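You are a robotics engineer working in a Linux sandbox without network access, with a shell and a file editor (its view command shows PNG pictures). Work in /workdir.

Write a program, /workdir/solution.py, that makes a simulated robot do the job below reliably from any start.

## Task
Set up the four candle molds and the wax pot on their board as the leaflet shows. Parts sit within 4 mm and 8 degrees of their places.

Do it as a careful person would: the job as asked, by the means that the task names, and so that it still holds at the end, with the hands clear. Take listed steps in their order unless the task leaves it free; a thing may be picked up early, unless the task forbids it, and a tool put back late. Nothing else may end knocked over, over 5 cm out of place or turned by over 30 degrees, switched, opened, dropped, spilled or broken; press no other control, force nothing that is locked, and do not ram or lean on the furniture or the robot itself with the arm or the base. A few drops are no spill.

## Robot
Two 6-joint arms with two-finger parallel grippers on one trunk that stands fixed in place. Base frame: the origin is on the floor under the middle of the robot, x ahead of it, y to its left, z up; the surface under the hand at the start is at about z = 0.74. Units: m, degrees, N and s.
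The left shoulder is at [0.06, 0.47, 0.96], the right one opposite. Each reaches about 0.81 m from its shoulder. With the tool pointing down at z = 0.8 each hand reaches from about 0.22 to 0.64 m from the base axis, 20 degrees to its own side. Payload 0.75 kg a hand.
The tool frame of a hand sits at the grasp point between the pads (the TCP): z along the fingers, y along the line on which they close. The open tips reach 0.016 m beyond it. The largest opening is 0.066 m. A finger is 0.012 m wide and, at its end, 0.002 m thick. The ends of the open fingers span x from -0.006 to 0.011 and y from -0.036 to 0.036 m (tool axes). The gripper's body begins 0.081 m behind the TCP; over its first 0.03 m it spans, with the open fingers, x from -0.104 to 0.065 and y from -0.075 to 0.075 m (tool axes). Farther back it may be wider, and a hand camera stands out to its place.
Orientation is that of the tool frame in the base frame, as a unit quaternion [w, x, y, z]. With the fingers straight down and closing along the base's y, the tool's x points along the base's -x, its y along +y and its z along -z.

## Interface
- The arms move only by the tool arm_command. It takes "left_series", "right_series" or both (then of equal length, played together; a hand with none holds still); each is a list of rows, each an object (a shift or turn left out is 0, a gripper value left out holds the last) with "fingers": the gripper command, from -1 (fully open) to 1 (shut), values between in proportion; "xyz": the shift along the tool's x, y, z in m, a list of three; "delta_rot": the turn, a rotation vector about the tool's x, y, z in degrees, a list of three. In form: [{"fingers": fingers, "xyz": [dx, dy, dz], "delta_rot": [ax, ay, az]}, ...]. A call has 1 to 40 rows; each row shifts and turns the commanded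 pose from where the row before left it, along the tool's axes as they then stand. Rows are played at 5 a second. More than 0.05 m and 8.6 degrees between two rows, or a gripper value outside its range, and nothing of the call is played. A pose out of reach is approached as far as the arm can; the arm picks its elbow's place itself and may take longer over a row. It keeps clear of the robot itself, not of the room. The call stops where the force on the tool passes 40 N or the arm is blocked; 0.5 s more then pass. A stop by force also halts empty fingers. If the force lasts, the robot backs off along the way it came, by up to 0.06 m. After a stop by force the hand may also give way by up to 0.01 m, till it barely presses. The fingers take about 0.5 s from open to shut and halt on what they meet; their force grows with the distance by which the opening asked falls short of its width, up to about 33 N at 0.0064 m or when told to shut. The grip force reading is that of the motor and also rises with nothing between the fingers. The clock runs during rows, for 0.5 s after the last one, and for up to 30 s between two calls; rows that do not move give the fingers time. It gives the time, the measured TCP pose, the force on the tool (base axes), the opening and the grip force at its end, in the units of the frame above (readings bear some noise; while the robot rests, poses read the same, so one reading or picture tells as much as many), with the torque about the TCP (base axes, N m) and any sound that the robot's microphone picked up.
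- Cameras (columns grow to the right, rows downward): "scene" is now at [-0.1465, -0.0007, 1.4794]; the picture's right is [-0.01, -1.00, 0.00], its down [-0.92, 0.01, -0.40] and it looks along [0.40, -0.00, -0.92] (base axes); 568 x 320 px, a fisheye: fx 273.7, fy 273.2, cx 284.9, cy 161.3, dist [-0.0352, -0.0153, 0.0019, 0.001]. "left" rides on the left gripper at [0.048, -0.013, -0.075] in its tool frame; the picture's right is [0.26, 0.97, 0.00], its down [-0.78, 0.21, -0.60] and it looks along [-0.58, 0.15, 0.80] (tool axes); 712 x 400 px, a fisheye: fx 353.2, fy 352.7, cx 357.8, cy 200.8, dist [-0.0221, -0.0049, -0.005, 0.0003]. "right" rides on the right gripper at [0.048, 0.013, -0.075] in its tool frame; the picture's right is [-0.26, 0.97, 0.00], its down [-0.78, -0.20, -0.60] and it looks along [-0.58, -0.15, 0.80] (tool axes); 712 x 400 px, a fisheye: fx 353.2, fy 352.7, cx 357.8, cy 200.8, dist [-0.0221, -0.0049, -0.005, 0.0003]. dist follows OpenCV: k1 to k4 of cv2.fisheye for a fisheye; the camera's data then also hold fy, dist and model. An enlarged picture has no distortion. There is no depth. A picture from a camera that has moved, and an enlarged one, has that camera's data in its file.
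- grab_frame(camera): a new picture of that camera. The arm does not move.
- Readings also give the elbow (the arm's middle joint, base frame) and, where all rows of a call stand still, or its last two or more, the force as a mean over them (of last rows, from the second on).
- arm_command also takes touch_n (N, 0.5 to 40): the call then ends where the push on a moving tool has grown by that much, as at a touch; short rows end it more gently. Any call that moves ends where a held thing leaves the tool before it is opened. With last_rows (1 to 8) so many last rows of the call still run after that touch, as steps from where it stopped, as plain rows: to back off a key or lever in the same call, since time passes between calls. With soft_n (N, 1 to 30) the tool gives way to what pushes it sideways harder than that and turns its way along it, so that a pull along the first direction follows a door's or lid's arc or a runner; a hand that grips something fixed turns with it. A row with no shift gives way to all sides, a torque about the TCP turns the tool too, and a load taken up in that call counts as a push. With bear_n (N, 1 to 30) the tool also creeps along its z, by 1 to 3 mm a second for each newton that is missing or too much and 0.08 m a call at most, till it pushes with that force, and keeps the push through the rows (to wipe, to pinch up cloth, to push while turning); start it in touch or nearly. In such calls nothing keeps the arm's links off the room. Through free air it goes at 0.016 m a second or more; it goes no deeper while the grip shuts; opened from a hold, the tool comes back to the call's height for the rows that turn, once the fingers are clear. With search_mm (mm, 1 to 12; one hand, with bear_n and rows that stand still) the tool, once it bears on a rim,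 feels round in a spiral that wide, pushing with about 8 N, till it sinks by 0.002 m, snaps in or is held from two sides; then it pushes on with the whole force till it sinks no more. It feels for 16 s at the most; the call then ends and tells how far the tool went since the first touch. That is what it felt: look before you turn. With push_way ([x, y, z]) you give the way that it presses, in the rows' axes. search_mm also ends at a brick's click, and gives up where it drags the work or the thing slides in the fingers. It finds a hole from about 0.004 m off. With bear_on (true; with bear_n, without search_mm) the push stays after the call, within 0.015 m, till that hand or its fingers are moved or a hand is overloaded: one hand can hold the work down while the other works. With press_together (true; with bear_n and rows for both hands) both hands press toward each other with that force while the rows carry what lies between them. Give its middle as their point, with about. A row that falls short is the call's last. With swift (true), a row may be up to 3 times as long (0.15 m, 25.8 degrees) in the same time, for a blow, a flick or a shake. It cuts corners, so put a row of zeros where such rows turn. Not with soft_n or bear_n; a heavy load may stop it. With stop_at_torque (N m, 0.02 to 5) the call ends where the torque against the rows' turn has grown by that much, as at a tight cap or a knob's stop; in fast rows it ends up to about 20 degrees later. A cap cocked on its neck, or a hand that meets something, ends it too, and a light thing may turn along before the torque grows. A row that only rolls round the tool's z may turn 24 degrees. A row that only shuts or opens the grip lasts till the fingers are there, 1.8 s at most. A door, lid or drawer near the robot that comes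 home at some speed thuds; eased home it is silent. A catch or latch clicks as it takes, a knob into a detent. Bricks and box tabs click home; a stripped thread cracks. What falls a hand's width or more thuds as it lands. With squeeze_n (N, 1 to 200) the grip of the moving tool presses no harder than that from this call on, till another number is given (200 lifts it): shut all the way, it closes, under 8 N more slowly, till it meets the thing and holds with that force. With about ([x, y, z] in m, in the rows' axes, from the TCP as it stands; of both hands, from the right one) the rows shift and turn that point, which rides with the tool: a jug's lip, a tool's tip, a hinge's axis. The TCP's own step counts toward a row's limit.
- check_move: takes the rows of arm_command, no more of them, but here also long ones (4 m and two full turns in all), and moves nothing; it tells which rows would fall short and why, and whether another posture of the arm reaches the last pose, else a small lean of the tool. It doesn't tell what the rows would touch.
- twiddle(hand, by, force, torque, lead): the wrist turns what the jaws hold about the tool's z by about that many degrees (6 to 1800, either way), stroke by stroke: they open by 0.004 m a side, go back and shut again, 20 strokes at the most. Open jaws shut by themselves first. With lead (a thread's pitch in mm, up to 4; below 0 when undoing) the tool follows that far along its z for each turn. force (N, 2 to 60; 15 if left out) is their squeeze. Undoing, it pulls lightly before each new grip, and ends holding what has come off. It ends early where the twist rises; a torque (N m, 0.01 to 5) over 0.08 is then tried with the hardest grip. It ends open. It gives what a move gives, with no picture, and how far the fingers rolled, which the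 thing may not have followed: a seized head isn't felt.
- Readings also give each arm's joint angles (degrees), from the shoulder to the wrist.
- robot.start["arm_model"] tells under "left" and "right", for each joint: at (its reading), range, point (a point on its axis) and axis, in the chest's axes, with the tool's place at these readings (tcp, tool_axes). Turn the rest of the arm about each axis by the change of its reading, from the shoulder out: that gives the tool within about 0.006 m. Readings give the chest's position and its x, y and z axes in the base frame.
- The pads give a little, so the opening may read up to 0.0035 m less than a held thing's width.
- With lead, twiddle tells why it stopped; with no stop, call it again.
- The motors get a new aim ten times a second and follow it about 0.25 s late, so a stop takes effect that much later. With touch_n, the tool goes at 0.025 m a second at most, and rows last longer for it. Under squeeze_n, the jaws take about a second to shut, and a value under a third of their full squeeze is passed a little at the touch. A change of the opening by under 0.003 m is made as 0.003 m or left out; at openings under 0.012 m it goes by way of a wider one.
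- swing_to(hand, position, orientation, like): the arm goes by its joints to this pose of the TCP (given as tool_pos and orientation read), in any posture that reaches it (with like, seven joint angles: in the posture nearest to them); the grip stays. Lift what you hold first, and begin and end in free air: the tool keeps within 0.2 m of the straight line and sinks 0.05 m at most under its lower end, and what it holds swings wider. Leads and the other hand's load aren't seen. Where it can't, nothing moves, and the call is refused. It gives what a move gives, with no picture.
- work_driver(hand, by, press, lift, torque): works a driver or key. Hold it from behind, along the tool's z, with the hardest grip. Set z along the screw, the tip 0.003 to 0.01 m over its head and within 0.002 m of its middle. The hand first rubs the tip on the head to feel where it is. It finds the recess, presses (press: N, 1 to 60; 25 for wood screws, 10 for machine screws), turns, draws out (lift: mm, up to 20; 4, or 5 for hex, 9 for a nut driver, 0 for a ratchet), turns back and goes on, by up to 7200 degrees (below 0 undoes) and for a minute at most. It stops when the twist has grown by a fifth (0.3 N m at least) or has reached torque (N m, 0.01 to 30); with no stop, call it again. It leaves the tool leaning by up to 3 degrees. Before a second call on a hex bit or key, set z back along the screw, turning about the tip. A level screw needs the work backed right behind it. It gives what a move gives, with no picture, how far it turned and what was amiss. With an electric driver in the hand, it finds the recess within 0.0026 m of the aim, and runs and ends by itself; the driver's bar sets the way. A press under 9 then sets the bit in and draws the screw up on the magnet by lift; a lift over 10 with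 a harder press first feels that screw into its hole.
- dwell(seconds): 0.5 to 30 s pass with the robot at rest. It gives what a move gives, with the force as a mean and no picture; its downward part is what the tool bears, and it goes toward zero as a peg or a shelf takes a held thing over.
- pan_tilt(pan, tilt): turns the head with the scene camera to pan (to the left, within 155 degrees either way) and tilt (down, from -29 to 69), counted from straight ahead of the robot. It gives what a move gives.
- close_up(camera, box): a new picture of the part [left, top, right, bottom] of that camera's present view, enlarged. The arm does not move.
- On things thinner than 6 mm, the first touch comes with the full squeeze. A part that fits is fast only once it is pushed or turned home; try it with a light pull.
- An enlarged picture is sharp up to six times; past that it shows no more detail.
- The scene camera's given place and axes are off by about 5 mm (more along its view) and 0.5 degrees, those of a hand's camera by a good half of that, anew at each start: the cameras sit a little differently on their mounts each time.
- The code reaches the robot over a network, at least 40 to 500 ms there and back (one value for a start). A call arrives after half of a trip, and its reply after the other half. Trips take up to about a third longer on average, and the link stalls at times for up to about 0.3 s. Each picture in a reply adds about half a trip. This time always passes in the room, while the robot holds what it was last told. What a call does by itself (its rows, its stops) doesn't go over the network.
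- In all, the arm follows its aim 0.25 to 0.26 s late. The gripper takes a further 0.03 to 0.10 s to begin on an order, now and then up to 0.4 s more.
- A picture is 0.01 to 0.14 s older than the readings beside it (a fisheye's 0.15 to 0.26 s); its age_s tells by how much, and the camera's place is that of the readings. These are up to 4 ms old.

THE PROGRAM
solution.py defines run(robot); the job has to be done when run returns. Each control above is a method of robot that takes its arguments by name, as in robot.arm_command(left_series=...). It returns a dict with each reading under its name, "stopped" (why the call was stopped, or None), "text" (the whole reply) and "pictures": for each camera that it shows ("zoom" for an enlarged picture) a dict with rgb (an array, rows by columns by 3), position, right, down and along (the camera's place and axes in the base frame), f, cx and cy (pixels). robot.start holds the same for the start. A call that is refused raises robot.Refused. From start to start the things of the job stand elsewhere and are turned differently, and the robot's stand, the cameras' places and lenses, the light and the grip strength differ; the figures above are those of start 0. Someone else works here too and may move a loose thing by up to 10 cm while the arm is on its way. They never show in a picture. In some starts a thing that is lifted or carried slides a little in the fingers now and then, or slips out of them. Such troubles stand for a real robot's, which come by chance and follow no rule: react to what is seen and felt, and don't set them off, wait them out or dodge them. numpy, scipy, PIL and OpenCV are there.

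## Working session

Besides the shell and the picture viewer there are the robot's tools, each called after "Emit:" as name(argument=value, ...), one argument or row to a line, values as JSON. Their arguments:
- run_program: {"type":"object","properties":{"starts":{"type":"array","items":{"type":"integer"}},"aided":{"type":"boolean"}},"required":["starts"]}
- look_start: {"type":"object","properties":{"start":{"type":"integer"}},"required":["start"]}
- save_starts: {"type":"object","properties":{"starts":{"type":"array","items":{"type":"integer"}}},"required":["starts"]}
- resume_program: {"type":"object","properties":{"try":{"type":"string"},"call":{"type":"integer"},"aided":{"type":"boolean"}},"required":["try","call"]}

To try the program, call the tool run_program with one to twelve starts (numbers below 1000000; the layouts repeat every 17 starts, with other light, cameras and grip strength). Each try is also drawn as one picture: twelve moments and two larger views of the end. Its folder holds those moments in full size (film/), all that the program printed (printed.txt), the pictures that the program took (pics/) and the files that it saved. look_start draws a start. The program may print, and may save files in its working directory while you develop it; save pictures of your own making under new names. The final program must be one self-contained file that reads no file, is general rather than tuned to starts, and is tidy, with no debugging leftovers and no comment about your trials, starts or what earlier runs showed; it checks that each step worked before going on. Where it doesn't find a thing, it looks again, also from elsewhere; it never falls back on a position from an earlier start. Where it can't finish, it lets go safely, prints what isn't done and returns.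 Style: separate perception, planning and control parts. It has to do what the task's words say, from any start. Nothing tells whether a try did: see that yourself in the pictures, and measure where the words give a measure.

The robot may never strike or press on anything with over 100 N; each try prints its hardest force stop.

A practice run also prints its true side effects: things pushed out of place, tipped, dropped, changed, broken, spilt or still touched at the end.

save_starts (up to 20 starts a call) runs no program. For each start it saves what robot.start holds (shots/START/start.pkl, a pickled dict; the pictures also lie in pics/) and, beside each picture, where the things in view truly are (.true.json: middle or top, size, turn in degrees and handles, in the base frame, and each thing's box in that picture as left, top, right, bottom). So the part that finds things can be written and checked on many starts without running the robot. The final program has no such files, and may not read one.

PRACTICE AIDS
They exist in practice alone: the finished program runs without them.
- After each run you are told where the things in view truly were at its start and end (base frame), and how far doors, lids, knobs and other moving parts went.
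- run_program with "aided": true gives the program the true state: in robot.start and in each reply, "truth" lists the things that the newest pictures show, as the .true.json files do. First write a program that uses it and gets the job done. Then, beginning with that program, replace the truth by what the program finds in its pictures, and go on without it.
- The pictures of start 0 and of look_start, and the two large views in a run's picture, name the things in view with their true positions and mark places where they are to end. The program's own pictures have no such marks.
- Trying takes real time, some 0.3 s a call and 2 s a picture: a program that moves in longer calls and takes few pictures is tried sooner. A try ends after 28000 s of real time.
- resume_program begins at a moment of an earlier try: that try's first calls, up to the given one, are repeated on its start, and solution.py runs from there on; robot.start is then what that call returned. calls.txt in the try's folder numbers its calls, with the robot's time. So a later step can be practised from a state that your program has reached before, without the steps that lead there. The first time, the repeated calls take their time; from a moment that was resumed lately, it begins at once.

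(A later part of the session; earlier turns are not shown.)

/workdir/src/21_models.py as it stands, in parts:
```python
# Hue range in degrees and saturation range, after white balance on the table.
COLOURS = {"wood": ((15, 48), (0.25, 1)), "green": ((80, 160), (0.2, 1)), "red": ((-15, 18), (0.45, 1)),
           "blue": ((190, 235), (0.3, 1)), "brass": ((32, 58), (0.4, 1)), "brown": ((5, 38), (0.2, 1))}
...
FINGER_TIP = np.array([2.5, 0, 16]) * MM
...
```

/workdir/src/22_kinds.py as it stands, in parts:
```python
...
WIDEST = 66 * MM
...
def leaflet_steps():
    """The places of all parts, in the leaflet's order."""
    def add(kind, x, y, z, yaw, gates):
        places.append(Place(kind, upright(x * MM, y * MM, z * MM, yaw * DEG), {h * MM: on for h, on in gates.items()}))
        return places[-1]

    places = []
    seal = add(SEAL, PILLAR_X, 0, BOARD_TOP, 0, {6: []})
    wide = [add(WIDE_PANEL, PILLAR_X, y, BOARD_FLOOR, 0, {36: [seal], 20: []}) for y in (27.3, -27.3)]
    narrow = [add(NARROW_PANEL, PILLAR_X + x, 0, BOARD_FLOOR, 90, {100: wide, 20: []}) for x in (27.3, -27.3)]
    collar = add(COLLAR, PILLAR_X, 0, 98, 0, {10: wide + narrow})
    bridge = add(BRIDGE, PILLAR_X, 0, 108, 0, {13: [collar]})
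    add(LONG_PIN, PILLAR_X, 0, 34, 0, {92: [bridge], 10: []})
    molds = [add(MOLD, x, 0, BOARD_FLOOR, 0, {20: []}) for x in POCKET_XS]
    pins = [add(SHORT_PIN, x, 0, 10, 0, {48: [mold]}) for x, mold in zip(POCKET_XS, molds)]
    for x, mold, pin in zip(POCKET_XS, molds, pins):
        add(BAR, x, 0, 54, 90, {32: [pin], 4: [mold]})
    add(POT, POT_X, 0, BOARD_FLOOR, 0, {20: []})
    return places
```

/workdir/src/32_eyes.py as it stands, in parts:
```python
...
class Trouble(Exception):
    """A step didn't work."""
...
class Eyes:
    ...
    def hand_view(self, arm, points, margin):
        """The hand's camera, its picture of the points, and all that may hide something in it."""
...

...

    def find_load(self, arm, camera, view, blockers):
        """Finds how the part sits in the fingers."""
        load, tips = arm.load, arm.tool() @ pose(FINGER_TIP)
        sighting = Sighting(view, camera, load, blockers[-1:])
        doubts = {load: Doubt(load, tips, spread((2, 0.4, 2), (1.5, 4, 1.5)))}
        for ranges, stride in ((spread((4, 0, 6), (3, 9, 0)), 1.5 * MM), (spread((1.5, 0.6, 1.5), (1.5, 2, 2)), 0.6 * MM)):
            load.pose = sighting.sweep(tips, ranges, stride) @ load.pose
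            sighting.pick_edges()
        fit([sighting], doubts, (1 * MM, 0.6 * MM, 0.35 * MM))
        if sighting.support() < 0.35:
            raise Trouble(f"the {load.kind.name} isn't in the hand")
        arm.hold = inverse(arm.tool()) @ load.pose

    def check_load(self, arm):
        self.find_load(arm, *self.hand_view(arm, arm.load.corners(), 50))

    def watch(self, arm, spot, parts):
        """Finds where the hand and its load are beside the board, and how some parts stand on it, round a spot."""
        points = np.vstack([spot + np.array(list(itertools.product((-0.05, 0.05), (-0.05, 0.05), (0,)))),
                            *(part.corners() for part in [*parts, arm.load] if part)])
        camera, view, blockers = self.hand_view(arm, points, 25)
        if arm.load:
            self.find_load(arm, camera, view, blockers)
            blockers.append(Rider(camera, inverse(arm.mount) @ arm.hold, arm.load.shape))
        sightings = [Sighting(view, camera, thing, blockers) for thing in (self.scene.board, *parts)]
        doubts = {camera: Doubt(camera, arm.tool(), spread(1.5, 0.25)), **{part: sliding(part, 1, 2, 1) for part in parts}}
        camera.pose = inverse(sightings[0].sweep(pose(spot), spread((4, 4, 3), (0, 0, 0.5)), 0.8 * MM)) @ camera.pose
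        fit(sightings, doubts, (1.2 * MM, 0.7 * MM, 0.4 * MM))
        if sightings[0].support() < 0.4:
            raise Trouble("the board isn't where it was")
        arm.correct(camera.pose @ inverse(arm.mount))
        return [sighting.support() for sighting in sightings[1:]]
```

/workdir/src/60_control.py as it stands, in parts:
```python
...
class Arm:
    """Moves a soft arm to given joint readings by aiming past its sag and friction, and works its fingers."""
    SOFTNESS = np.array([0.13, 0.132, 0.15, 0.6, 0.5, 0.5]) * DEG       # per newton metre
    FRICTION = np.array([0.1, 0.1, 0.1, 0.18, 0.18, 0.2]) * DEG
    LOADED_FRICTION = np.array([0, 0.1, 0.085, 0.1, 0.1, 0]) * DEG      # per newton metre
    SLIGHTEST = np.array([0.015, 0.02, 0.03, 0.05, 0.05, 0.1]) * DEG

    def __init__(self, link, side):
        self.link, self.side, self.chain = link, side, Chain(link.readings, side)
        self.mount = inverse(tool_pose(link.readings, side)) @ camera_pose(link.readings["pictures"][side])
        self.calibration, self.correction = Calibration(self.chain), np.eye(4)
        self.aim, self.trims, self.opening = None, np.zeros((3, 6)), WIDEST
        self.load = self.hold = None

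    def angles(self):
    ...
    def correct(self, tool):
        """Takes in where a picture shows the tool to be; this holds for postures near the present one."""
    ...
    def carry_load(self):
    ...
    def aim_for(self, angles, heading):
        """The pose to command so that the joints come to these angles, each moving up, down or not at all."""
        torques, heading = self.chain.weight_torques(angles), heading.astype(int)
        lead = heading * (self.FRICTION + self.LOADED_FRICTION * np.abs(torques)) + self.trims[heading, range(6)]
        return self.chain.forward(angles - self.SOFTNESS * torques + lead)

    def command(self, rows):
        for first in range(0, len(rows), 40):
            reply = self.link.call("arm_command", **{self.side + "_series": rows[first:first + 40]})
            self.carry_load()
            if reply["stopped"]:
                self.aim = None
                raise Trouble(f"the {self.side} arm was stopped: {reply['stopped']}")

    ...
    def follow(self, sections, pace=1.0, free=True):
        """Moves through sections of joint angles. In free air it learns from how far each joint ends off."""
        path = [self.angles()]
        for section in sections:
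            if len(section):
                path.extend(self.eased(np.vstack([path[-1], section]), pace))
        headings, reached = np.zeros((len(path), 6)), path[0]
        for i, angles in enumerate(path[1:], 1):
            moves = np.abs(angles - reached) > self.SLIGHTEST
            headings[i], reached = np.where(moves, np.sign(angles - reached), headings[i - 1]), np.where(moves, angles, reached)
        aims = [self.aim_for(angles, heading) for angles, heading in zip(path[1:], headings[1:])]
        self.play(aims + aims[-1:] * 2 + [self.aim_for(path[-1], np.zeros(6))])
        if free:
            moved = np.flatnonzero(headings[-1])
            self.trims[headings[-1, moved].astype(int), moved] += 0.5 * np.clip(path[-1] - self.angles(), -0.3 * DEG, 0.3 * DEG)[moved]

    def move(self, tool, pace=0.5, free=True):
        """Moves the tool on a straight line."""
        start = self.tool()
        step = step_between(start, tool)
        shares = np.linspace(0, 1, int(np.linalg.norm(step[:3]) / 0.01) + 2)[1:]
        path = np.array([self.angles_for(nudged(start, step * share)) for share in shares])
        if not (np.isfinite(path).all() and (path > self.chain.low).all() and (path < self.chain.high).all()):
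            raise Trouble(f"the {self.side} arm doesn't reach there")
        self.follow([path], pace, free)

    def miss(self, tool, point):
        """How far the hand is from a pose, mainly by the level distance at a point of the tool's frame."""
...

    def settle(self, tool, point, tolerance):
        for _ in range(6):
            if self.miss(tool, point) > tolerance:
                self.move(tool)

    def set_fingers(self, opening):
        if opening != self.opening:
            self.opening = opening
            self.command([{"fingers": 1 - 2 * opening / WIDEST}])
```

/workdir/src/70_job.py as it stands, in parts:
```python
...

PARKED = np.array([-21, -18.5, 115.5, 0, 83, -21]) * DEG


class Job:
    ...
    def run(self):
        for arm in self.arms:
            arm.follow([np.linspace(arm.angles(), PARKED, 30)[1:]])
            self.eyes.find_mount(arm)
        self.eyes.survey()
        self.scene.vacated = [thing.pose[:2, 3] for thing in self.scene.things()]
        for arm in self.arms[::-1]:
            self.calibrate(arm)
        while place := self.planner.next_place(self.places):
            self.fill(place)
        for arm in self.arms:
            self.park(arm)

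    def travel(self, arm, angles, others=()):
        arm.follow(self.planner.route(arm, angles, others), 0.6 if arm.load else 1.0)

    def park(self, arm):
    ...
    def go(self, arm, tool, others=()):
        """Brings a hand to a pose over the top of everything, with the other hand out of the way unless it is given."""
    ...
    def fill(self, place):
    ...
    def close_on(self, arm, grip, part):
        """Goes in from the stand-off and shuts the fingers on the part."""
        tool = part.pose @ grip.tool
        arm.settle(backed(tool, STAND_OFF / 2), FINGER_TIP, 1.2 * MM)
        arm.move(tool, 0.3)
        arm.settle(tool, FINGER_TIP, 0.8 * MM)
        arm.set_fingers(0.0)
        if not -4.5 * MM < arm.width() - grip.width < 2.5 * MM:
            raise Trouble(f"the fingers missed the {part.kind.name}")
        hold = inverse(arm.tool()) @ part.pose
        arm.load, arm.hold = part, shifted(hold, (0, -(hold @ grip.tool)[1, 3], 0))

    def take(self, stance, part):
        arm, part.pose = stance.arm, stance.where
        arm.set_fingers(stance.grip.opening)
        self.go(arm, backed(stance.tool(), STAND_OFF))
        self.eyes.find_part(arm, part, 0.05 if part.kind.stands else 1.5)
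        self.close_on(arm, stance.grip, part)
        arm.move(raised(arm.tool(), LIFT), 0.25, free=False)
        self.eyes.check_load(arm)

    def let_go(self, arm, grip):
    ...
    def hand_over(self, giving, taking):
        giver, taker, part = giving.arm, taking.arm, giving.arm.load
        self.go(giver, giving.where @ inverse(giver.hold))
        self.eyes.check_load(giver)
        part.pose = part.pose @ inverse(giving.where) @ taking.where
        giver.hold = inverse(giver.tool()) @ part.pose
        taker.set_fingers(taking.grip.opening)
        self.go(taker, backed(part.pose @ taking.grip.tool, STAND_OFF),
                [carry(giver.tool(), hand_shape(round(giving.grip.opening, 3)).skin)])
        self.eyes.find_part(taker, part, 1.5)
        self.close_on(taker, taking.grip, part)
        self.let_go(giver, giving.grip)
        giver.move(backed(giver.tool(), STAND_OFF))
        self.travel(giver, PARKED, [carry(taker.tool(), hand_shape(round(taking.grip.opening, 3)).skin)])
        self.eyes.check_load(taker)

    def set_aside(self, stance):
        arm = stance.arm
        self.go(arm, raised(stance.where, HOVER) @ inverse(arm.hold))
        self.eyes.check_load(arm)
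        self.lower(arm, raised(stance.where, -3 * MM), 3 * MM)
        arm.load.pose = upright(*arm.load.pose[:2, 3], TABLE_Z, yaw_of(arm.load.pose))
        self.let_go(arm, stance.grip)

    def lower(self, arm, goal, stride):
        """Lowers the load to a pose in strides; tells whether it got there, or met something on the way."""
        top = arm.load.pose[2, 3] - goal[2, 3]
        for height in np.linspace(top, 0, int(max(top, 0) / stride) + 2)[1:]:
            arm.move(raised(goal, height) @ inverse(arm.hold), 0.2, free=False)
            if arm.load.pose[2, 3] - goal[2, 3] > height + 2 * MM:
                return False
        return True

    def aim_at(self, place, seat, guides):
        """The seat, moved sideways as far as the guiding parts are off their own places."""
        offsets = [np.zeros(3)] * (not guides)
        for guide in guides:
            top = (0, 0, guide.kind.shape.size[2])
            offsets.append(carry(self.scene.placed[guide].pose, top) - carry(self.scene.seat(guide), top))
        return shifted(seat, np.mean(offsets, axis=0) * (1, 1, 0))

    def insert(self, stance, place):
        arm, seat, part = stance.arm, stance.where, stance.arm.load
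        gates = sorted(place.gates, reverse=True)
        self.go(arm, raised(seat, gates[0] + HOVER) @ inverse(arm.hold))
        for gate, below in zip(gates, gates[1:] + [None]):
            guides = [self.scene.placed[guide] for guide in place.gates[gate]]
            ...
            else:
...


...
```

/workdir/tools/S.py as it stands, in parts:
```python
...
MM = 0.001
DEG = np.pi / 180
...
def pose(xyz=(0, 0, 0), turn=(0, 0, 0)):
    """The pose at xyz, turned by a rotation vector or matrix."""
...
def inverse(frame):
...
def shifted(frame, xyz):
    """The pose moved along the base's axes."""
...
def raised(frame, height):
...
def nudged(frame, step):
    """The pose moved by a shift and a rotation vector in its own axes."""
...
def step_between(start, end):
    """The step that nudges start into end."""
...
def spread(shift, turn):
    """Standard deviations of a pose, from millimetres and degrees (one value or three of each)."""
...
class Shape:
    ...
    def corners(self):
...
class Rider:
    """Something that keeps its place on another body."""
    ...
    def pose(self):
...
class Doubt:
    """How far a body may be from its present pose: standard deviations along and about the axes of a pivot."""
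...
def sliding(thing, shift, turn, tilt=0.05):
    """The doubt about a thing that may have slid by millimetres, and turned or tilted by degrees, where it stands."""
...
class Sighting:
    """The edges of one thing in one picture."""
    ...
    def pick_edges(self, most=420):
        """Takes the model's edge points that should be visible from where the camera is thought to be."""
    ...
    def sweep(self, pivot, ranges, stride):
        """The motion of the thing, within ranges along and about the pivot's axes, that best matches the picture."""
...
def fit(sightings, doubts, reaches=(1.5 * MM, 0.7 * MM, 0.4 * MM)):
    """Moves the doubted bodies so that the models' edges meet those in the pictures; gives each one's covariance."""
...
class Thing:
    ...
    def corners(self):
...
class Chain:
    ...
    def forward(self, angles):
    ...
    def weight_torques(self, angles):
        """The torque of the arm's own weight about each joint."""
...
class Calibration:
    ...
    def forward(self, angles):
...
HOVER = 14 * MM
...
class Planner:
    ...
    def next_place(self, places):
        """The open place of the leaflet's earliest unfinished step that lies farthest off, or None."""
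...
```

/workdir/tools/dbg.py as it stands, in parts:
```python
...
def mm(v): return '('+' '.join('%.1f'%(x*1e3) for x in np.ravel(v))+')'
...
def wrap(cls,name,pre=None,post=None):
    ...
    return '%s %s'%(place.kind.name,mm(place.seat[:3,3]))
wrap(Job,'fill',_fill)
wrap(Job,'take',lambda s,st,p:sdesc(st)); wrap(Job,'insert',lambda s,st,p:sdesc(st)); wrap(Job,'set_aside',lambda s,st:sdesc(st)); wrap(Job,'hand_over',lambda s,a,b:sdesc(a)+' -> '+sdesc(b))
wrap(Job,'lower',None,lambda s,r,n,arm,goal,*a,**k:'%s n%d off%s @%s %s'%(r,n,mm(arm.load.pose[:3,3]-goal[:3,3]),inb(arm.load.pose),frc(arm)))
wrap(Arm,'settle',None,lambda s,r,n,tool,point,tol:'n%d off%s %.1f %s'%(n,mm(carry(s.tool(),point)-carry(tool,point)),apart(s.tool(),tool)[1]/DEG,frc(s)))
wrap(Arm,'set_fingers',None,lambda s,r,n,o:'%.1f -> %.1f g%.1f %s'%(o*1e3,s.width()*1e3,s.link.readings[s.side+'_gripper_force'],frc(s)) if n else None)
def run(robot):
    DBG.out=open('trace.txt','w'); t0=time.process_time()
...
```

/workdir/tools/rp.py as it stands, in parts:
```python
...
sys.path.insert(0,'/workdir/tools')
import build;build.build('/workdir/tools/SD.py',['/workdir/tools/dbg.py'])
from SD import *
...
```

View /workdir/view/a.png

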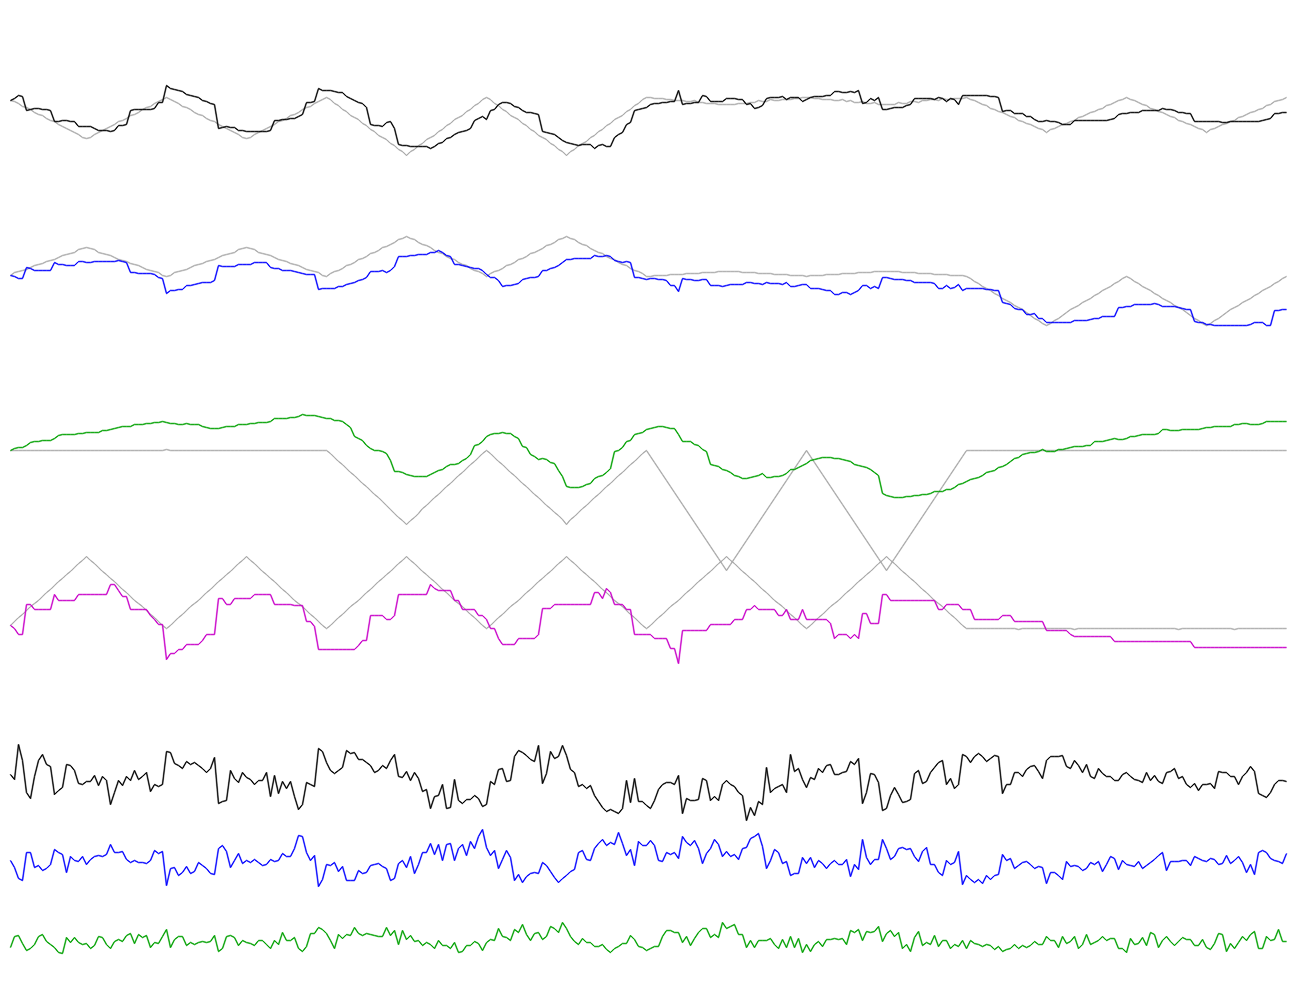

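```bash
cd /workdir; python3 - <<'E'
import re
def sub(p,a,b,new):
    s=open(p).read();i=s.index(a);j=s.index(b,i) if b else len(s);open(p,'w').write(s[:i]+new+s[j:])
def rep(p,a,b):
    s=open(p).read();assert s.count(a)==1,(a,s.count(a));open(p,'w').write(s.replace(a,b))
C='src/60_control.py'
rep(C,"FRICTION = np.array([0.1, 0.1, 0.1, 0.18, 0.18, 0.2]) * DEG","FRICTION = np.array([0.12, 0.1, 0.1, 0.13, 0.18, 0.2]) * DEG")
rep(C,"self.aim, self.trims, self.opening = None, np.zeros((3, 6)), WIDEST\n        self.load = self.hold = None",
 "self.aim, self.trim, self.opening = None, np.zeros(6), WIDEST\n        self.load = self.grip = self.hold = self.first_hold = None")
sub(C,"        torques, heading = self.chain.weight","    def command(","""        torques = self.chain.weight_torques(angles)
        lead = heading * (self.FRICTION + self.LOADED_FRICTION * np.abs(torques))
        return self.chain.forward(angles - self.SOFTNESS * torques + lead + self.trim)

""")
sub(C,"            moved = np.flatnonzero(headings[-1])","    def move(","""            short = np.clip(path[-1] - self.angles(), -0.4 * DEG, 0.4 * DEG)
            self.trim = np.clip(self.trim + 0.3 * short, -0.5 * DEG, 0.5 * DEG)

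""")
rep('src/21_models.py','"green": ((80, 160), (0.2, 1))','"green": ((80, 160), (0.12, 1))')
E_='src/32_eyes.py'
sub(E_,"    def find_load(self",None,'''    def find_load(self, arm, camera, view, blockers):
        """Finds how the part sits in the fingers: as it was taken hold of, unless it has plainly slid."""
        load, tool, trials = arm.load, arm.tool(), []
        sighting, tips = Sighting(view, camera, load, blockers), tool @ pose(FINGER_TIP)
        for play, reach in ((spread((0.7, 0.3, 0.7), (0.8, 3, 1)), spread((1.5, 0.6, 0.7), (0.8, 3, 1))),
                            (spread((3, 0.3, 4), (0.8, 8, 1)), spread((5, 0, 9), (0, 15, 0)))):
            load.pose = tool @ arm.first_hold
            doubts = {load: Doubt(load, tips, play)}
            load.pose = tool @ arm.hold
            for share, stride in ((1, reach.max() / 200), (0.25, 0.5 * MM)):
                sighting.pick_edges()
                load.pose = sighting.sweep(tips, share * reach, max(stride, 0.5 * MM)) @ load.pose
            fit([sighting], doubts, (1 * MM, 0.6 * MM, 0.35 * MM))
            trials.append((sighting.support(), inverse(tool) @ load.pose))
        slid = trials[1][0] > trials[0][0] + 0.12
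        support, hold = trials[slid]
        if support < 0.35:
            arm.carry_load()
            raise Trouble(f"the {load.kind.name} isn't in the hand as it should be")
        arm.hold, arm.first_hold = hold, hold if slid else arm.first_hold
        arm.carry_load()

    def check_load(self, arm):
        self.find_load(arm, *self.hand_view(arm, arm.load.corners(), 50))

    def watch(self, arm, spot, parts, free=False):
        """Finds where the hand is beside the board, how some parts stand on it round a spot, and how a free load is held."""
        points = np.vstack([spot + np.array(list(itertools.product((-0.06, 0.06), (-0.06, 0.06), (0,)))),
                            *(part.corners() for part in [*parts, arm.load] if part)])
        camera, view, blockers = self.hand_view(arm, points, 25)
        if arm.load:
            if free:
                self.find_load(arm, camera, view, blockers)
            blockers.append(Rider(camera, inverse(arm.mount) @ arm.hold, arm.load.shape))
        sightings = [Sighting(view, camera, thing, blockers) for thing in (self.scene.board, *parts)]
        doubts = {camera: Doubt(camera, arm.tool(), spread(1.2, 0.2)), **{part: sliding(part, 1, 2, 1) for part in parts}}
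        if len(sightings[0].points) > 60:
            camera.pose = inverse(sightings[0].sweep(pose(spot), spread((3, 3, 2), (0, 0, 0.5)), 0.8 * MM)) @ camera.pose
        fit(sightings, doubts, (1.2 * MM, 0.7 * MM, 0.4 * MM))
        supports = [sighting.support() for sighting in sightings]
        if len(sightings[0].points) > 60 and max(supports) < 0.35:
            raise Trouble("the board isn't where it was")
        arm.correct(camera.pose @ inverse(arm.mount))
        return supports[1:]
''')
J='src/70_job.py'
sub(J,"        while place := self","    def travel(",'''        self.work()

    def work(self):
        while place := self.planner.next_place(self.places):
            self.fill(place)
        for arm in self.arms:
            self.park(arm)

''')
sub(J,"        hold = inverse(arm.tool()) @ part.pose","    def take(",'''        tips = pose(FINGER_TIP)
        off = step_between(tips, inverse(arm.tool()) @ part.pose @ grip.tool @ tips) * (1, 0, 1, 0, 1, 0)
        arm.load, arm.grip = part, grip
        arm.hold = arm.first_hold = nudged(tips, off) @ inverse(grip.tool @ tips)

''')
rep(J,"        giver.hold = inverse(giver.tool()) @ part.pose","        giver.hold = giver.first_hold = inverse(giver.tool()) @ part.pose")
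sub(J,"    def lower(self","    def aim_at(",'''    def lower(self, arm, goal, stride):
        """Lowers the load to a pose in strides, till it gets there or is held up; tells how far above it stays."""
        top = arm.load.pose[2, 3] - goal[2, 3]
        for height in np.linspace(top, 0, int(max(top, 0) / stride) + 2)[1:]:
            arm.move(raised(goal, height) @ inverse(arm.hold), 0.2, free=False)
            if arm.load.pose[2, 3] - goal[2, 3] > height + 3.5 * MM:
                break
        return arm.load.pose[2, 3] - goal[2, 3]

''')
rep(J,"        self.lower(arm, raised(stance.where, -3 * MM), 3 * MM)","        self.lower(arm, raised(stance.where, -3 * MM), 6 * MM)")
sub(J,"    def insert(self","def run(robot)",'''    def line_up(self, arm, place, seat, gate, offset):
        """Brings the load's foot just above a gate, and gives the seat as it has to be aimed for there."""
        guides, free = [self.scene.placed[guide] for guide in place.gates[gate]], gate == max(place.gates)
        for _ in range(3):
            self.eyes.watch(arm, raised(seat, gate)[:3, 3], guides, free)
            goal = shifted(self.aim_at(place, seat, place.gates[gate]), offset)
            tool, foot = raised(goal, gate + 3 * MM) @ inverse(arm.hold), arm.hold[:3, 3]
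            near = arm.miss(tool, foot) < 2.5 * MM or not free
            arm.settle(tool, foot, (0.7 if near else 1.5) * MM, free)
            if near:
                break
        return goal

    def enter(self, arm, place, seat, gate):
        """Passes the load's foot through a gate, trying a little to each side where it lands on the rim."""
        for offset in TRIED_OFFSETS:
            goal = self.line_up(arm, place, seat, gate, offset)
            for depth in (5 * MM, 8 * MM):
                depth = min(depth, gate + 2 * MM)
                if depth - self.lower(arm, raised(goal, gate - depth), 10 * MM) > 3 * MM:
                    return goal
            arm.move(raised(goal, gate + 4 * MM) @ inverse(arm.hold), free=False)
        raise Trouble(f"the {place.kind.name} doesn't go in")

    def insert(self, stance, place):
        arm, seat, part = stance.arm, stance.where, stance.arm.load
        gates = sorted(place.gates, reverse=True)
        self.go(arm, raised(seat, gates[0] + HOVER) @ inverse(arm.hold))
        for gate, below in zip(gates, gates[1:] + [None]):
            goal = self.enter(arm, place, seat, gate)
            self.lower(arm, raised(goal if below else seat, below + 3 * MM if below else -2.5 * MM), 12 * MM)
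        self.eyes.watch(arm, seat[:3, 3], [])
        self.let_go(arm, stance.grip)
        part.pose = seat
        self.eyes.watch(arm, seat[:3, 3], [part])
        self.scene.others.remove(part)
        self.scene.placed[place] = part


''')
rep(J,"PARKED = np.array([-21, -18.5, 115.5, 0, 83, -21]) * DEG","PARKED = np.array([-21, -18.5, 115.5, 0, 83, -21]) * DEG\nTRIED_OFFSETS = np.array([(0, 0, 0), (0, 0, 0), (1, 1, 0), (-1, -1, 0), (1, -1, 0), (-1, 1, 0)]) * MM")
sub(C,"    def settle(self","    def set_fingers(",'''    def settle(self, tool, point, tolerance, free=True):
        for _ in range(6):
            if self.miss(tool, point) > tolerance:
                self.move(tool, free=free)

''')
rep('src/22_kinds.py',"{100: wide, 20: []}","{100: wide, 36: [seal], 20: []}")
D='tools/dbg.py'
rep(D,"lambda s,r,n,arm,goal,*a,**k:'%s n%d off%s @%s %s'%(r,n,","lambda s,r,n,arm,goal,*a,**k:'n%d off%s @%s %s'%(n,")
rep(D,"lambda s,r,n,tool,point,tol:","lambda s,r,n,tool,point,tol,free=1:")
rep(D,"wrap(Job,'fill',_fill)","wrap(Job,'fill',_fill); wrap(Job,'enter',lambda s,arm,place,seat,gate:mm(gate))")
open('tools/skip.py','w').write('''
_work=Job.work
def work(self):
    st=int(os.getcwd().split('start')[-1])
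    if st//17%2==1: self.places=self.places[8:]
    _work(self)
Job.work=work
''')
E
cd tools; python3 build.py dbg.py skip.py; python3 dry.py 0 17 2>&1 | tail -5; python3 - <<'E'
import glob,json
for s in range(17):
    d=json.load(open(glob.glob('/workdir/shots/%d/pics/*scene*.true.json'%s)[0]));d=d[[k for k in d if isinstance(d[k],list)][0]]
    b=d[0];print(s,b['centre'][:2],b['yaw'],end=' | ')
E
```

```text
17
  wick bar       r ln35 e 93 c 2.0 | r ln35 e 34 c 7.6 w16 g0.0  0.1s
  calls 299 time 821 cpu 31
0 [0.508, 0.045] -84.0 | 1 [0.503, -0.039] -92.0 | 2 [0.44, 0.1] -90.0 | 3 [0.487, 0.039] -88.0 | 4 [0.604, -0.043] 81.0 | 5 [0.431, 0.0] -91.0 | 6 [0.54, 0.1] -90.0 | 7 [0.562, -0.08] -89.0 | 8 [0.49, 0.05] -90.0 | 9 [0.44, -0.05] -90.0 | 10 [0.445, 0.056] -92.0 | 11 [0.563, 0.012] 107.0 | 12 [0.537, -0.051] -89.0 | 13 [0.49, -0.05] -90.0 | 14 [0.482, 0.01] -88.0 | 15 [0.533, 0.114] -90.0 | 16 [0.446, -0.044] -89.0 | 
```

Emit:
run_program(
  starts=[34,35,39,17,18,22],
  aided=true,
)

```text
start 34: the program ran to its end; ended at 543 s after 260 calls; force stops 0; side effects: mould side1 is still touched; picture: runs/021_start34/film.png
truly, at the start (base frame, m): mold board middle [0.508, 0.045, 0.757], turned -84.0 degrees; floor seal middle [0.369, 0.117, 0.748], turned -171.0 degrees; side panel middle [0.502, 0.432, 0.794], turned 2.0 degrees; side panel middle [0.503, 0.39, 0.794], turned 2.0 degrees; side panel middle [0.504, 0.348, 0.794], turned 2.0 degrees; side panel middle [0.506, 0.306, 0.794], turned 2.0 degrees; clamp collar middle [0.291, 0.22, 0.752], turned -100.0 degrees; long bridge middle [0.449, 0.535, 0.749], turned -179.0 degrees; long wick pin middle [0.291, 0.44, 0.801], turned -110.0 degrees; votive mold middle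 [0.384, -0.288, 0.765], turned 55.0 degrees; short wick pin middle [0.364, -0.109, 0.78], turned -2.0 degrees; wick bar middle [0.318, -0.229, 0.749], turned -96.0 degrees; votive mold middle [0.528, -0.323, 0.765], turned -150.0 degrees; short wick pin middle [0.289, -0.152, 0.78], turned -134.0 degrees; wick bar middle [0.425, -0.409, 0.749], turned -49.0 degrees; votive mold middle [0.489, -0.219, 0.765], turned 165.0 degrees
truly, at the end (base frame, m): mold board middle [0.509, 0.044, 0.757], turned -84.0 degrees; floor seal middle [0.495, 0.193, 0.776], turned -174.0 degrees; side panel middle [0.466, 0.191, 0.798], turned -84.0 degrees; side panel middle [0.491, 0.224, 0.822], turned 6.0 degrees; side panel middle [0.522, 0.196, 0.798], turned -84.0 degrees; side panel middle [0.492, 0.219, 0.798], turned 6.0 degrees; clamp collar middle [0.291, 0.22, 0.752], turned -100.0 degrees; long bridge middle [0.449, 0.535, 0.749], turned -179.0 degrees; long wick pin middle [0.291, 0.44, 0.801], turned -110.0 degrees; votive mold middle [0.384, -0.288, 0.765], turned 55.0 degrees; short wick pin middle [0.364, -0.109, 0.78], turned -2.0 degrees; wick bar middle [0.318, -0.229, 0.749], turned -96.0 degrees; votive mold middle [0.528, -0.323, 0.765], turned -150.0 degrees; short wick pin middle [0.289, -0.152, 0.78], turned -134.0 degrees; wick bar middle [0.425, -0.409, 0.749], turned -49.0 degrees; votive mold middle [0.489, -0.219, 0.765], turned 165.0 degrees
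EXC Trouble("the narrow panel doesn't go in")
placed 4 calls 260 t 542.8 cpu 33

start 35: the program ran to its end; ended at 499 s after 272 calls; force stops 0; side effects: mould collar is still touched; picture: runs/021_start35/film.png
truly, at the start (base frame, m): mold board middle [0.503, -0.039, 0.757], turned -92.0 degrees; floor seal middle [0.393, -0.047, 0.748], turned -55.0 degrees; side panel middle [0.496, 0.382, 0.794], turned -16.0 degrees; side panel middle [0.485, 0.342, 0.794], turned -16.0 degrees; side panel middle [0.473, 0.302, 0.794], turned -16.0 degrees; side panel middle [0.461, 0.261, 0.794], turned -16.0 degrees; clamp collar middle [0.354, 0.15, 0.752], turned 56.0 degrees; long bridge middle [0.604, 0.271, 0.749], turned -76.0 degrees; long wick pin middle [0.349, 0.328, 0.801], turned -116.0 degrees; votive mold middle [0.607, -0.304, 0.765], turned 132.0 degrees; short wick pin middle [0.312, 0.017, 0.78], turned 155.0 degrees; wick bar middle [0.386, -0.234, 0.749], turned -146.0 degrees; votive mold middle [0.488, -0.562, 0.765], turned -113.0 degrees; short wick pin middle [0.405, -0.131, 0.78], turned -47.0 degrees; wick bar middle [0.349, -0.451, 0.749], turned 83.0 degrees; votive mold middle [0.512, -0.306, 0.765], turned -113.0 degrees
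truly, at the end (base frame, m): mold board middle [0.503, -0.039, 0.757], turned -92.0 degrees; floor seal middle [0.508, 0.11, 0.776], turned -2.0 degrees; side panel middle [0.433, 0.181, 0.742], turned 169.0 degrees; side panel middle [0.5, 0.138, 0.813], turned -1.0 degrees; side panel middle [0.537, 0.11, 0.798], turned -92.0 degrees; side panel middle [0.506, 0.082, 0.798], turned -2.0 degrees; clamp collar middle [0.508, 0.11, 0.875], turned -1.0 degrees; long bridge middle [0.604, 0.271, 0.749], turned -76.0 degrees; long wick pin middle [0.349, 0.328, 0.801], turned -116.0 degrees; votive mold middle [0.607, -0.304, 0.765], turned 132.0 degrees; short wick pin middle [0.312, 0.017, 0.78], turned 155.0 degrees; wick bar middle [0.386, -0.234, 0.749], turned -146.0 degrees; votive mold middle [0.488, -0.562, 0.765], turned -113.0 degrees; short wick pin middle [0.405, -0.131, 0.78], turned -47.0 degrees; wick bar middle [0.349, -0.451, 0.749], turned 83.0 degrees; votive mold middle [0.512, -0.306, 0.765], turned -113.0 degrees
EXC Trouble("the left arm doesn't reach there")
placed 5 calls 272 t 498.6 cpu 38

start 39: the program ran to its end; ended at 338 s after 166 calls; force stops 0; side effects: none; picture: runs/021_start39/film.png
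truly, at the start (base frame, m): mold board middle [0.431, 0.0, 0.757], turned -91.0 degrees; floor seal middle [0.571, 0.205, 0.748], turned -72.0 degrees; side panel middle [0.451, 0.411, 0.794], turned -4.0 degrees; side panel middle [0.449, 0.369, 0.794], turned -4.0 degrees; side panel middle [0.446, 0.327, 0.794], turned -4.0 degrees; side panel middle [0.444, 0.285, 0.794], turned -4.0 degrees; clamp collar middle [0.317, 0.287, 0.752], turned -100.0 degrees; long bridge middle [0.305, 0.121, 0.749], turned -123.0 degrees; long wick pin middle [0.352, 0.393, 0.801], turned -89.0 degrees; votive mold middle [0.27, -0.285, 0.765], turned 8.0 degrees; short wick pin middle [0.328, -0.112, 0.78], turned 5.0 degrees; wick bar middle [0.279, -0.18, 0.749], turned 115.0 degrees; votive mold middle [0.532, -0.125, 0.765], turned -46.0 degrees; short wick pin middle [0.556, 0.023, 0.78], turned 165.0 degrees; wick bar middle [0.508, -0.401, 0.749], turned 70.0 degrees; votive mold middle [0.494, -0.496, 0.765], turned 72.0 degrees
truly, at the end (base frame, m): mold board middle [0.431, 0.0, 0.757], turned -91.0 degrees; floor seal middle [0.434, 0.15, 0.776], turned -1.0 degrees; side panel middle [0.406, 0.15, 0.798], turned -91.0 degrees; side panel middle [0.445, 0.371, 0.794], turned -4.0 degrees; side panel middle [0.461, 0.149, 0.798], turned -91.0 degrees; side panel middle [0.432, 0.123, 0.798], turned -1.0 degrees; clamp collar middle [0.317, 0.287, 0.752], turned -100.0 degrees; long bridge middle [0.305, 0.121, 0.749], turned -123.0 degrees; long wick pin middle [0.352, 0.393, 0.801], turned -89.0 degrees; votive mold middle [0.27, -0.285, 0.765], turned 8.0 degrees; short wick pin middle [0.328, -0.112, 0.78], turned 5.0 degrees; wick bar middle [0.279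, -0.18, 0.749], turned 115.0 degrees; votive mold middle [0.532, -0.125, 0.765], turned -46.0 degrees; short wick pin middle [0.556, 0.023, 0.78], turned 165.0 degrees; wick bar middle [0.508, -0.401, 0.749], turned 70.0 degrees; votive mold middle [0.494, -0.496, 0.765], turned 72.0 degrees
EXC Trouble('the left arm was stopped: stopped in row 7 (left hand): the held thing left the tool; the commanded pose is now the measured one')
placed 4 calls 166 t 337.9 cpu 31

start 17: the program ran to its end; ended at 610 s after 302 calls; force stops 0; side effects: none; picture: runs/021_start17/film.png
truly, at the start (base frame, m): mold board middle [0.508, 0.045, 0.757], turned -84.0 degrees; floor seal middle [0.369, 0.117, 0.748], turned -171.0 degrees; side panel middle [0.502, 0.432, 0.794], turned 2.0 degrees; side panel middle [0.503, 0.39, 0.794], turned 2.0 degrees; side panel middle [0.504, 0.348, 0.794], turned 2.0 degrees; side panel middle [0.506, 0.306, 0.794], turned 2.0 degrees; clamp collar middle [0.291, 0.22, 0.752], turned -100.0 degrees; long bridge middle [0.449, 0.535, 0.749], turned -179.0 degrees; long wick pin middle [0.291, 0.44, 0.801], turned -110.0 degrees; votive mold middle [0.384, -0.288, 0.765], turned 55.0 degrees; short wick pin middle [0.364, -0.109, 0.78], turned -2.0 degrees; wick bar middle [0.318, -0.229, 0.749], turned -96.0 degrees; votive mold middle [0.528, -0.323, 0.765], turned -150.0 degrees; short wick pin middle [0.289, -0.152, 0.78], turned -134.0 degrees; wick bar middle [0.425, -0.409, 0.749], turned -49.0 degrees; votive mold middle [0.489, -0.219, 0.765], turned 165.0 degrees
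truly, at the end (base frame, m): mold board middle [0.508, 0.045, 0.757], turned -84.0 degrees; floor seal middle [0.369, 0.117, 0.748], turned -171.0 degrees; side panel middle [0.502, 0.432, 0.794], turned 2.0 degrees; side panel middle [0.503, 0.39, 0.794], turned 2.0 degrees; side panel middle [0.504, 0.348, 0.794], turned 2.0 degrees; side panel middle [0.506, 0.306, 0.794], turned 2.0 degrees; clamp collar middle [0.291, 0.22, 0.752], turned -100.0 degrees; long bridge middle [0.449, 0.535, 0.749], turned -179.0 degrees; long wick pin middle [0.291, 0.44, 0.801], turned -110.0 degrees; votive mold middle [0.51, 0.04, 0.773], turned 166.0 degrees; short wick pin middle [0.51, 0.04, 0.792], turned 6.0 degrees; wick bar middle [0.509, 0.04, 0.803], turned 6.0 degrees; votive mold middle [0.516, -0.028, 0.773], turned -21.0 degrees; short wick pin middle [0.517, -0.028, 0.792], turned -65.0 degrees; wick bar middle [0.517, -0.027, 0.803], turned -175.0 degrees; votive mold middle [0.503, 0.108, 0.773], turned -71.0 degrees
placed 10 calls 302 t 609.9 cpu 42

start 18: the program ran to its end; ended at 180 s after 61 calls; force stops 0; side effects: none; picture: runs/021_start18/film.png
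truly, at the start (base frame, m): mold board middle [0.503, -0.039, 0.757], turned -92.0 degrees; floor seal middle [0.393, -0.047, 0.748], turned -55.0 degrees; side panel middle [0.497, 0.382, 0.794], turned -16.0 degrees; side panel middle [0.485, 0.342, 0.794], turned -16.0 degrees; side panel middle [0.473, 0.302, 0.794], turned -16.0 degrees; side panel middle [0.461, 0.261, 0.794], turned -16.0 degrees; clamp collar middle [0.354, 0.15, 0.752], turned 56.0 degrees; long bridge middle [0.604, 0.271, 0.749], turned -76.0 degrees; long wick pin middle [0.349, 0.328, 0.801], turned -116.0 degrees; votive mold middle [0.607, -0.305, 0.765], turned 132.0 degrees; short wick pin middle [0.312, 0.017, 0.78], turned 155.0 degrees; wick bar middle [0.386, -0.234, 0.749], turned -147.0 degrees; votive mold middle [0.488, -0.562, 0.765], turned -113.0 degrees; short wick pin middle [0.405, -0.131, 0.78], turned -47.0 degrees; wick bar middle [0.349, -0.451, 0.749], turned 83.0 degrees; votive mold middle [0.512, -0.306, 0.765], turned -113.0 degrees
truly, at the end (base frame, m): mold board middle [0.503, -0.039, 0.757], turned -92.0 degrees; floor seal middle [0.393, -0.047, 0.748], turned -55.0 degrees; side panel middle [0.497, 0.382, 0.794], turned -16.0 degrees; side panel middle [0.485, 0.342, 0.794], turned -16.0 degrees; side panel middle [0.473, 0.302, 0.794], turned -16.0 degrees; side panel middle [0.461, 0.261, 0.794], turned -16.0 degrees; clamp collar middle [0.354, 0.15, 0.752], turned 56.0 degrees; long bridge middle [0.604, 0.271, 0.749], turned -76.0 degrees; long wick pin middle [0.349, 0.328, 0.801], turned -116.0 degrees; votive mold middle [0.505, 0.023, 0.773], turned 68.0 degrees; short wick pin middle [0.312, 0.017, 0.78], turned 155.0 degrees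; wick bar middle [0.386, -0.234, 0.749], turned -147.0 degrees; votive mold middle [0.488, -0.562, 0.765], turned -113.0 degrees; short wick pin middle [0.405, -0.131, 0.78], turned -47.0 degrees; wick bar middle [0.349, -0.451, 0.749], turned 83.0 degrees; votive mold middle [0.549, -0.373, 0.765], turned -110.0 degrees
EXC Trouble("the votive mold isn't where it was")
placed 1 calls 61 t 178.9 cpu 21

start 22: the program ran to its end; ended at 232 s after 87 calls; force stops 0; side effects: none; picture: runs/021_start22/film.png
truly, at the start (base frame, m): mold board middle [0.431, 0.0, 0.757], turned -91.0 degrees; floor seal middle [0.571, 0.205, 0.748], turned -72.0 degrees; side panel middle [0.451, 0.411, 0.794], turned -4.0 degrees; side panel middle [0.449, 0.369, 0.794], turned -4.0 degrees; side panel middle [0.446, 0.327, 0.794], turned -4.0 degrees; side panel middle [0.444, 0.285, 0.794], turned -4.0 degrees; clamp collar middle [0.317, 0.287, 0.752], turned -100.0 degrees; long bridge middle [0.305, 0.121, 0.749], turned -123.0 degrees; long wick pin middle [0.352, 0.393, 0.801], turned -89.0 degrees; votive mold middle [0.27, -0.285, 0.765], turned 8.0 degrees; short wick pin middle [0.328, -0.112, 0.78], turned 5.0 degrees; wick bar middle [0.279, -0.18, 0.749], turned 115.0 degrees; votive mold middle [0.532, -0.125, 0.765], turned -46.0 degrees; short wick pin middle [0.556, 0.023, 0.78], turned 165.0 degrees; wick bar middle [0.508, -0.401, 0.749], turned 70.0 degrees; votive mold middle [0.494, -0.496, 0.765], turned 72.0 degrees
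truly, at the end (base frame, m): mold board middle [0.431, 0.0, 0.757], turned -91.0 degrees; floor seal middle [0.571, 0.205, 0.748], turned -72.0 degrees; side panel middle [0.451, 0.411, 0.794], turned -4.0 degrees; side panel middle [0.449, 0.369, 0.794], turned -4.0 degrees; side panel middle [0.446, 0.327, 0.794], turned -4.0 degrees; side panel middle [0.444, 0.285, 0.794], turned -4.0 degrees; clamp collar middle [0.317, 0.287, 0.752], turned -100.0 degrees; long bridge middle [0.305, 0.121, 0.749], turned -123.0 degrees; long wick pin middle [0.352, 0.393, 0.801], turned -89.0 degrees; votive mold middle [0.432, -0.006, 0.773], turned -98.0 degrees; short wick pin middle [0.328, -0.112, 0.78], turned 5.0 degrees; wick bar middle [0.279, -0.18, 0.749], turned 115.0 degrees; votive mold middle [0.433, 0.062, 0.773], turned -2.0 degrees; short wick pin middle [0.556, 0.023, 0.78], turned 165.0 degrees; wick bar middle [0.508, -0.401, 0.749], turned 70.0 degrees; votive mold middle [0.494, -0.496, 0.765], turned 72.0 degrees
EXC Trouble("the votive mold isn't where it was")
placed 2 calls 87 t 231.1 cpu 24
```

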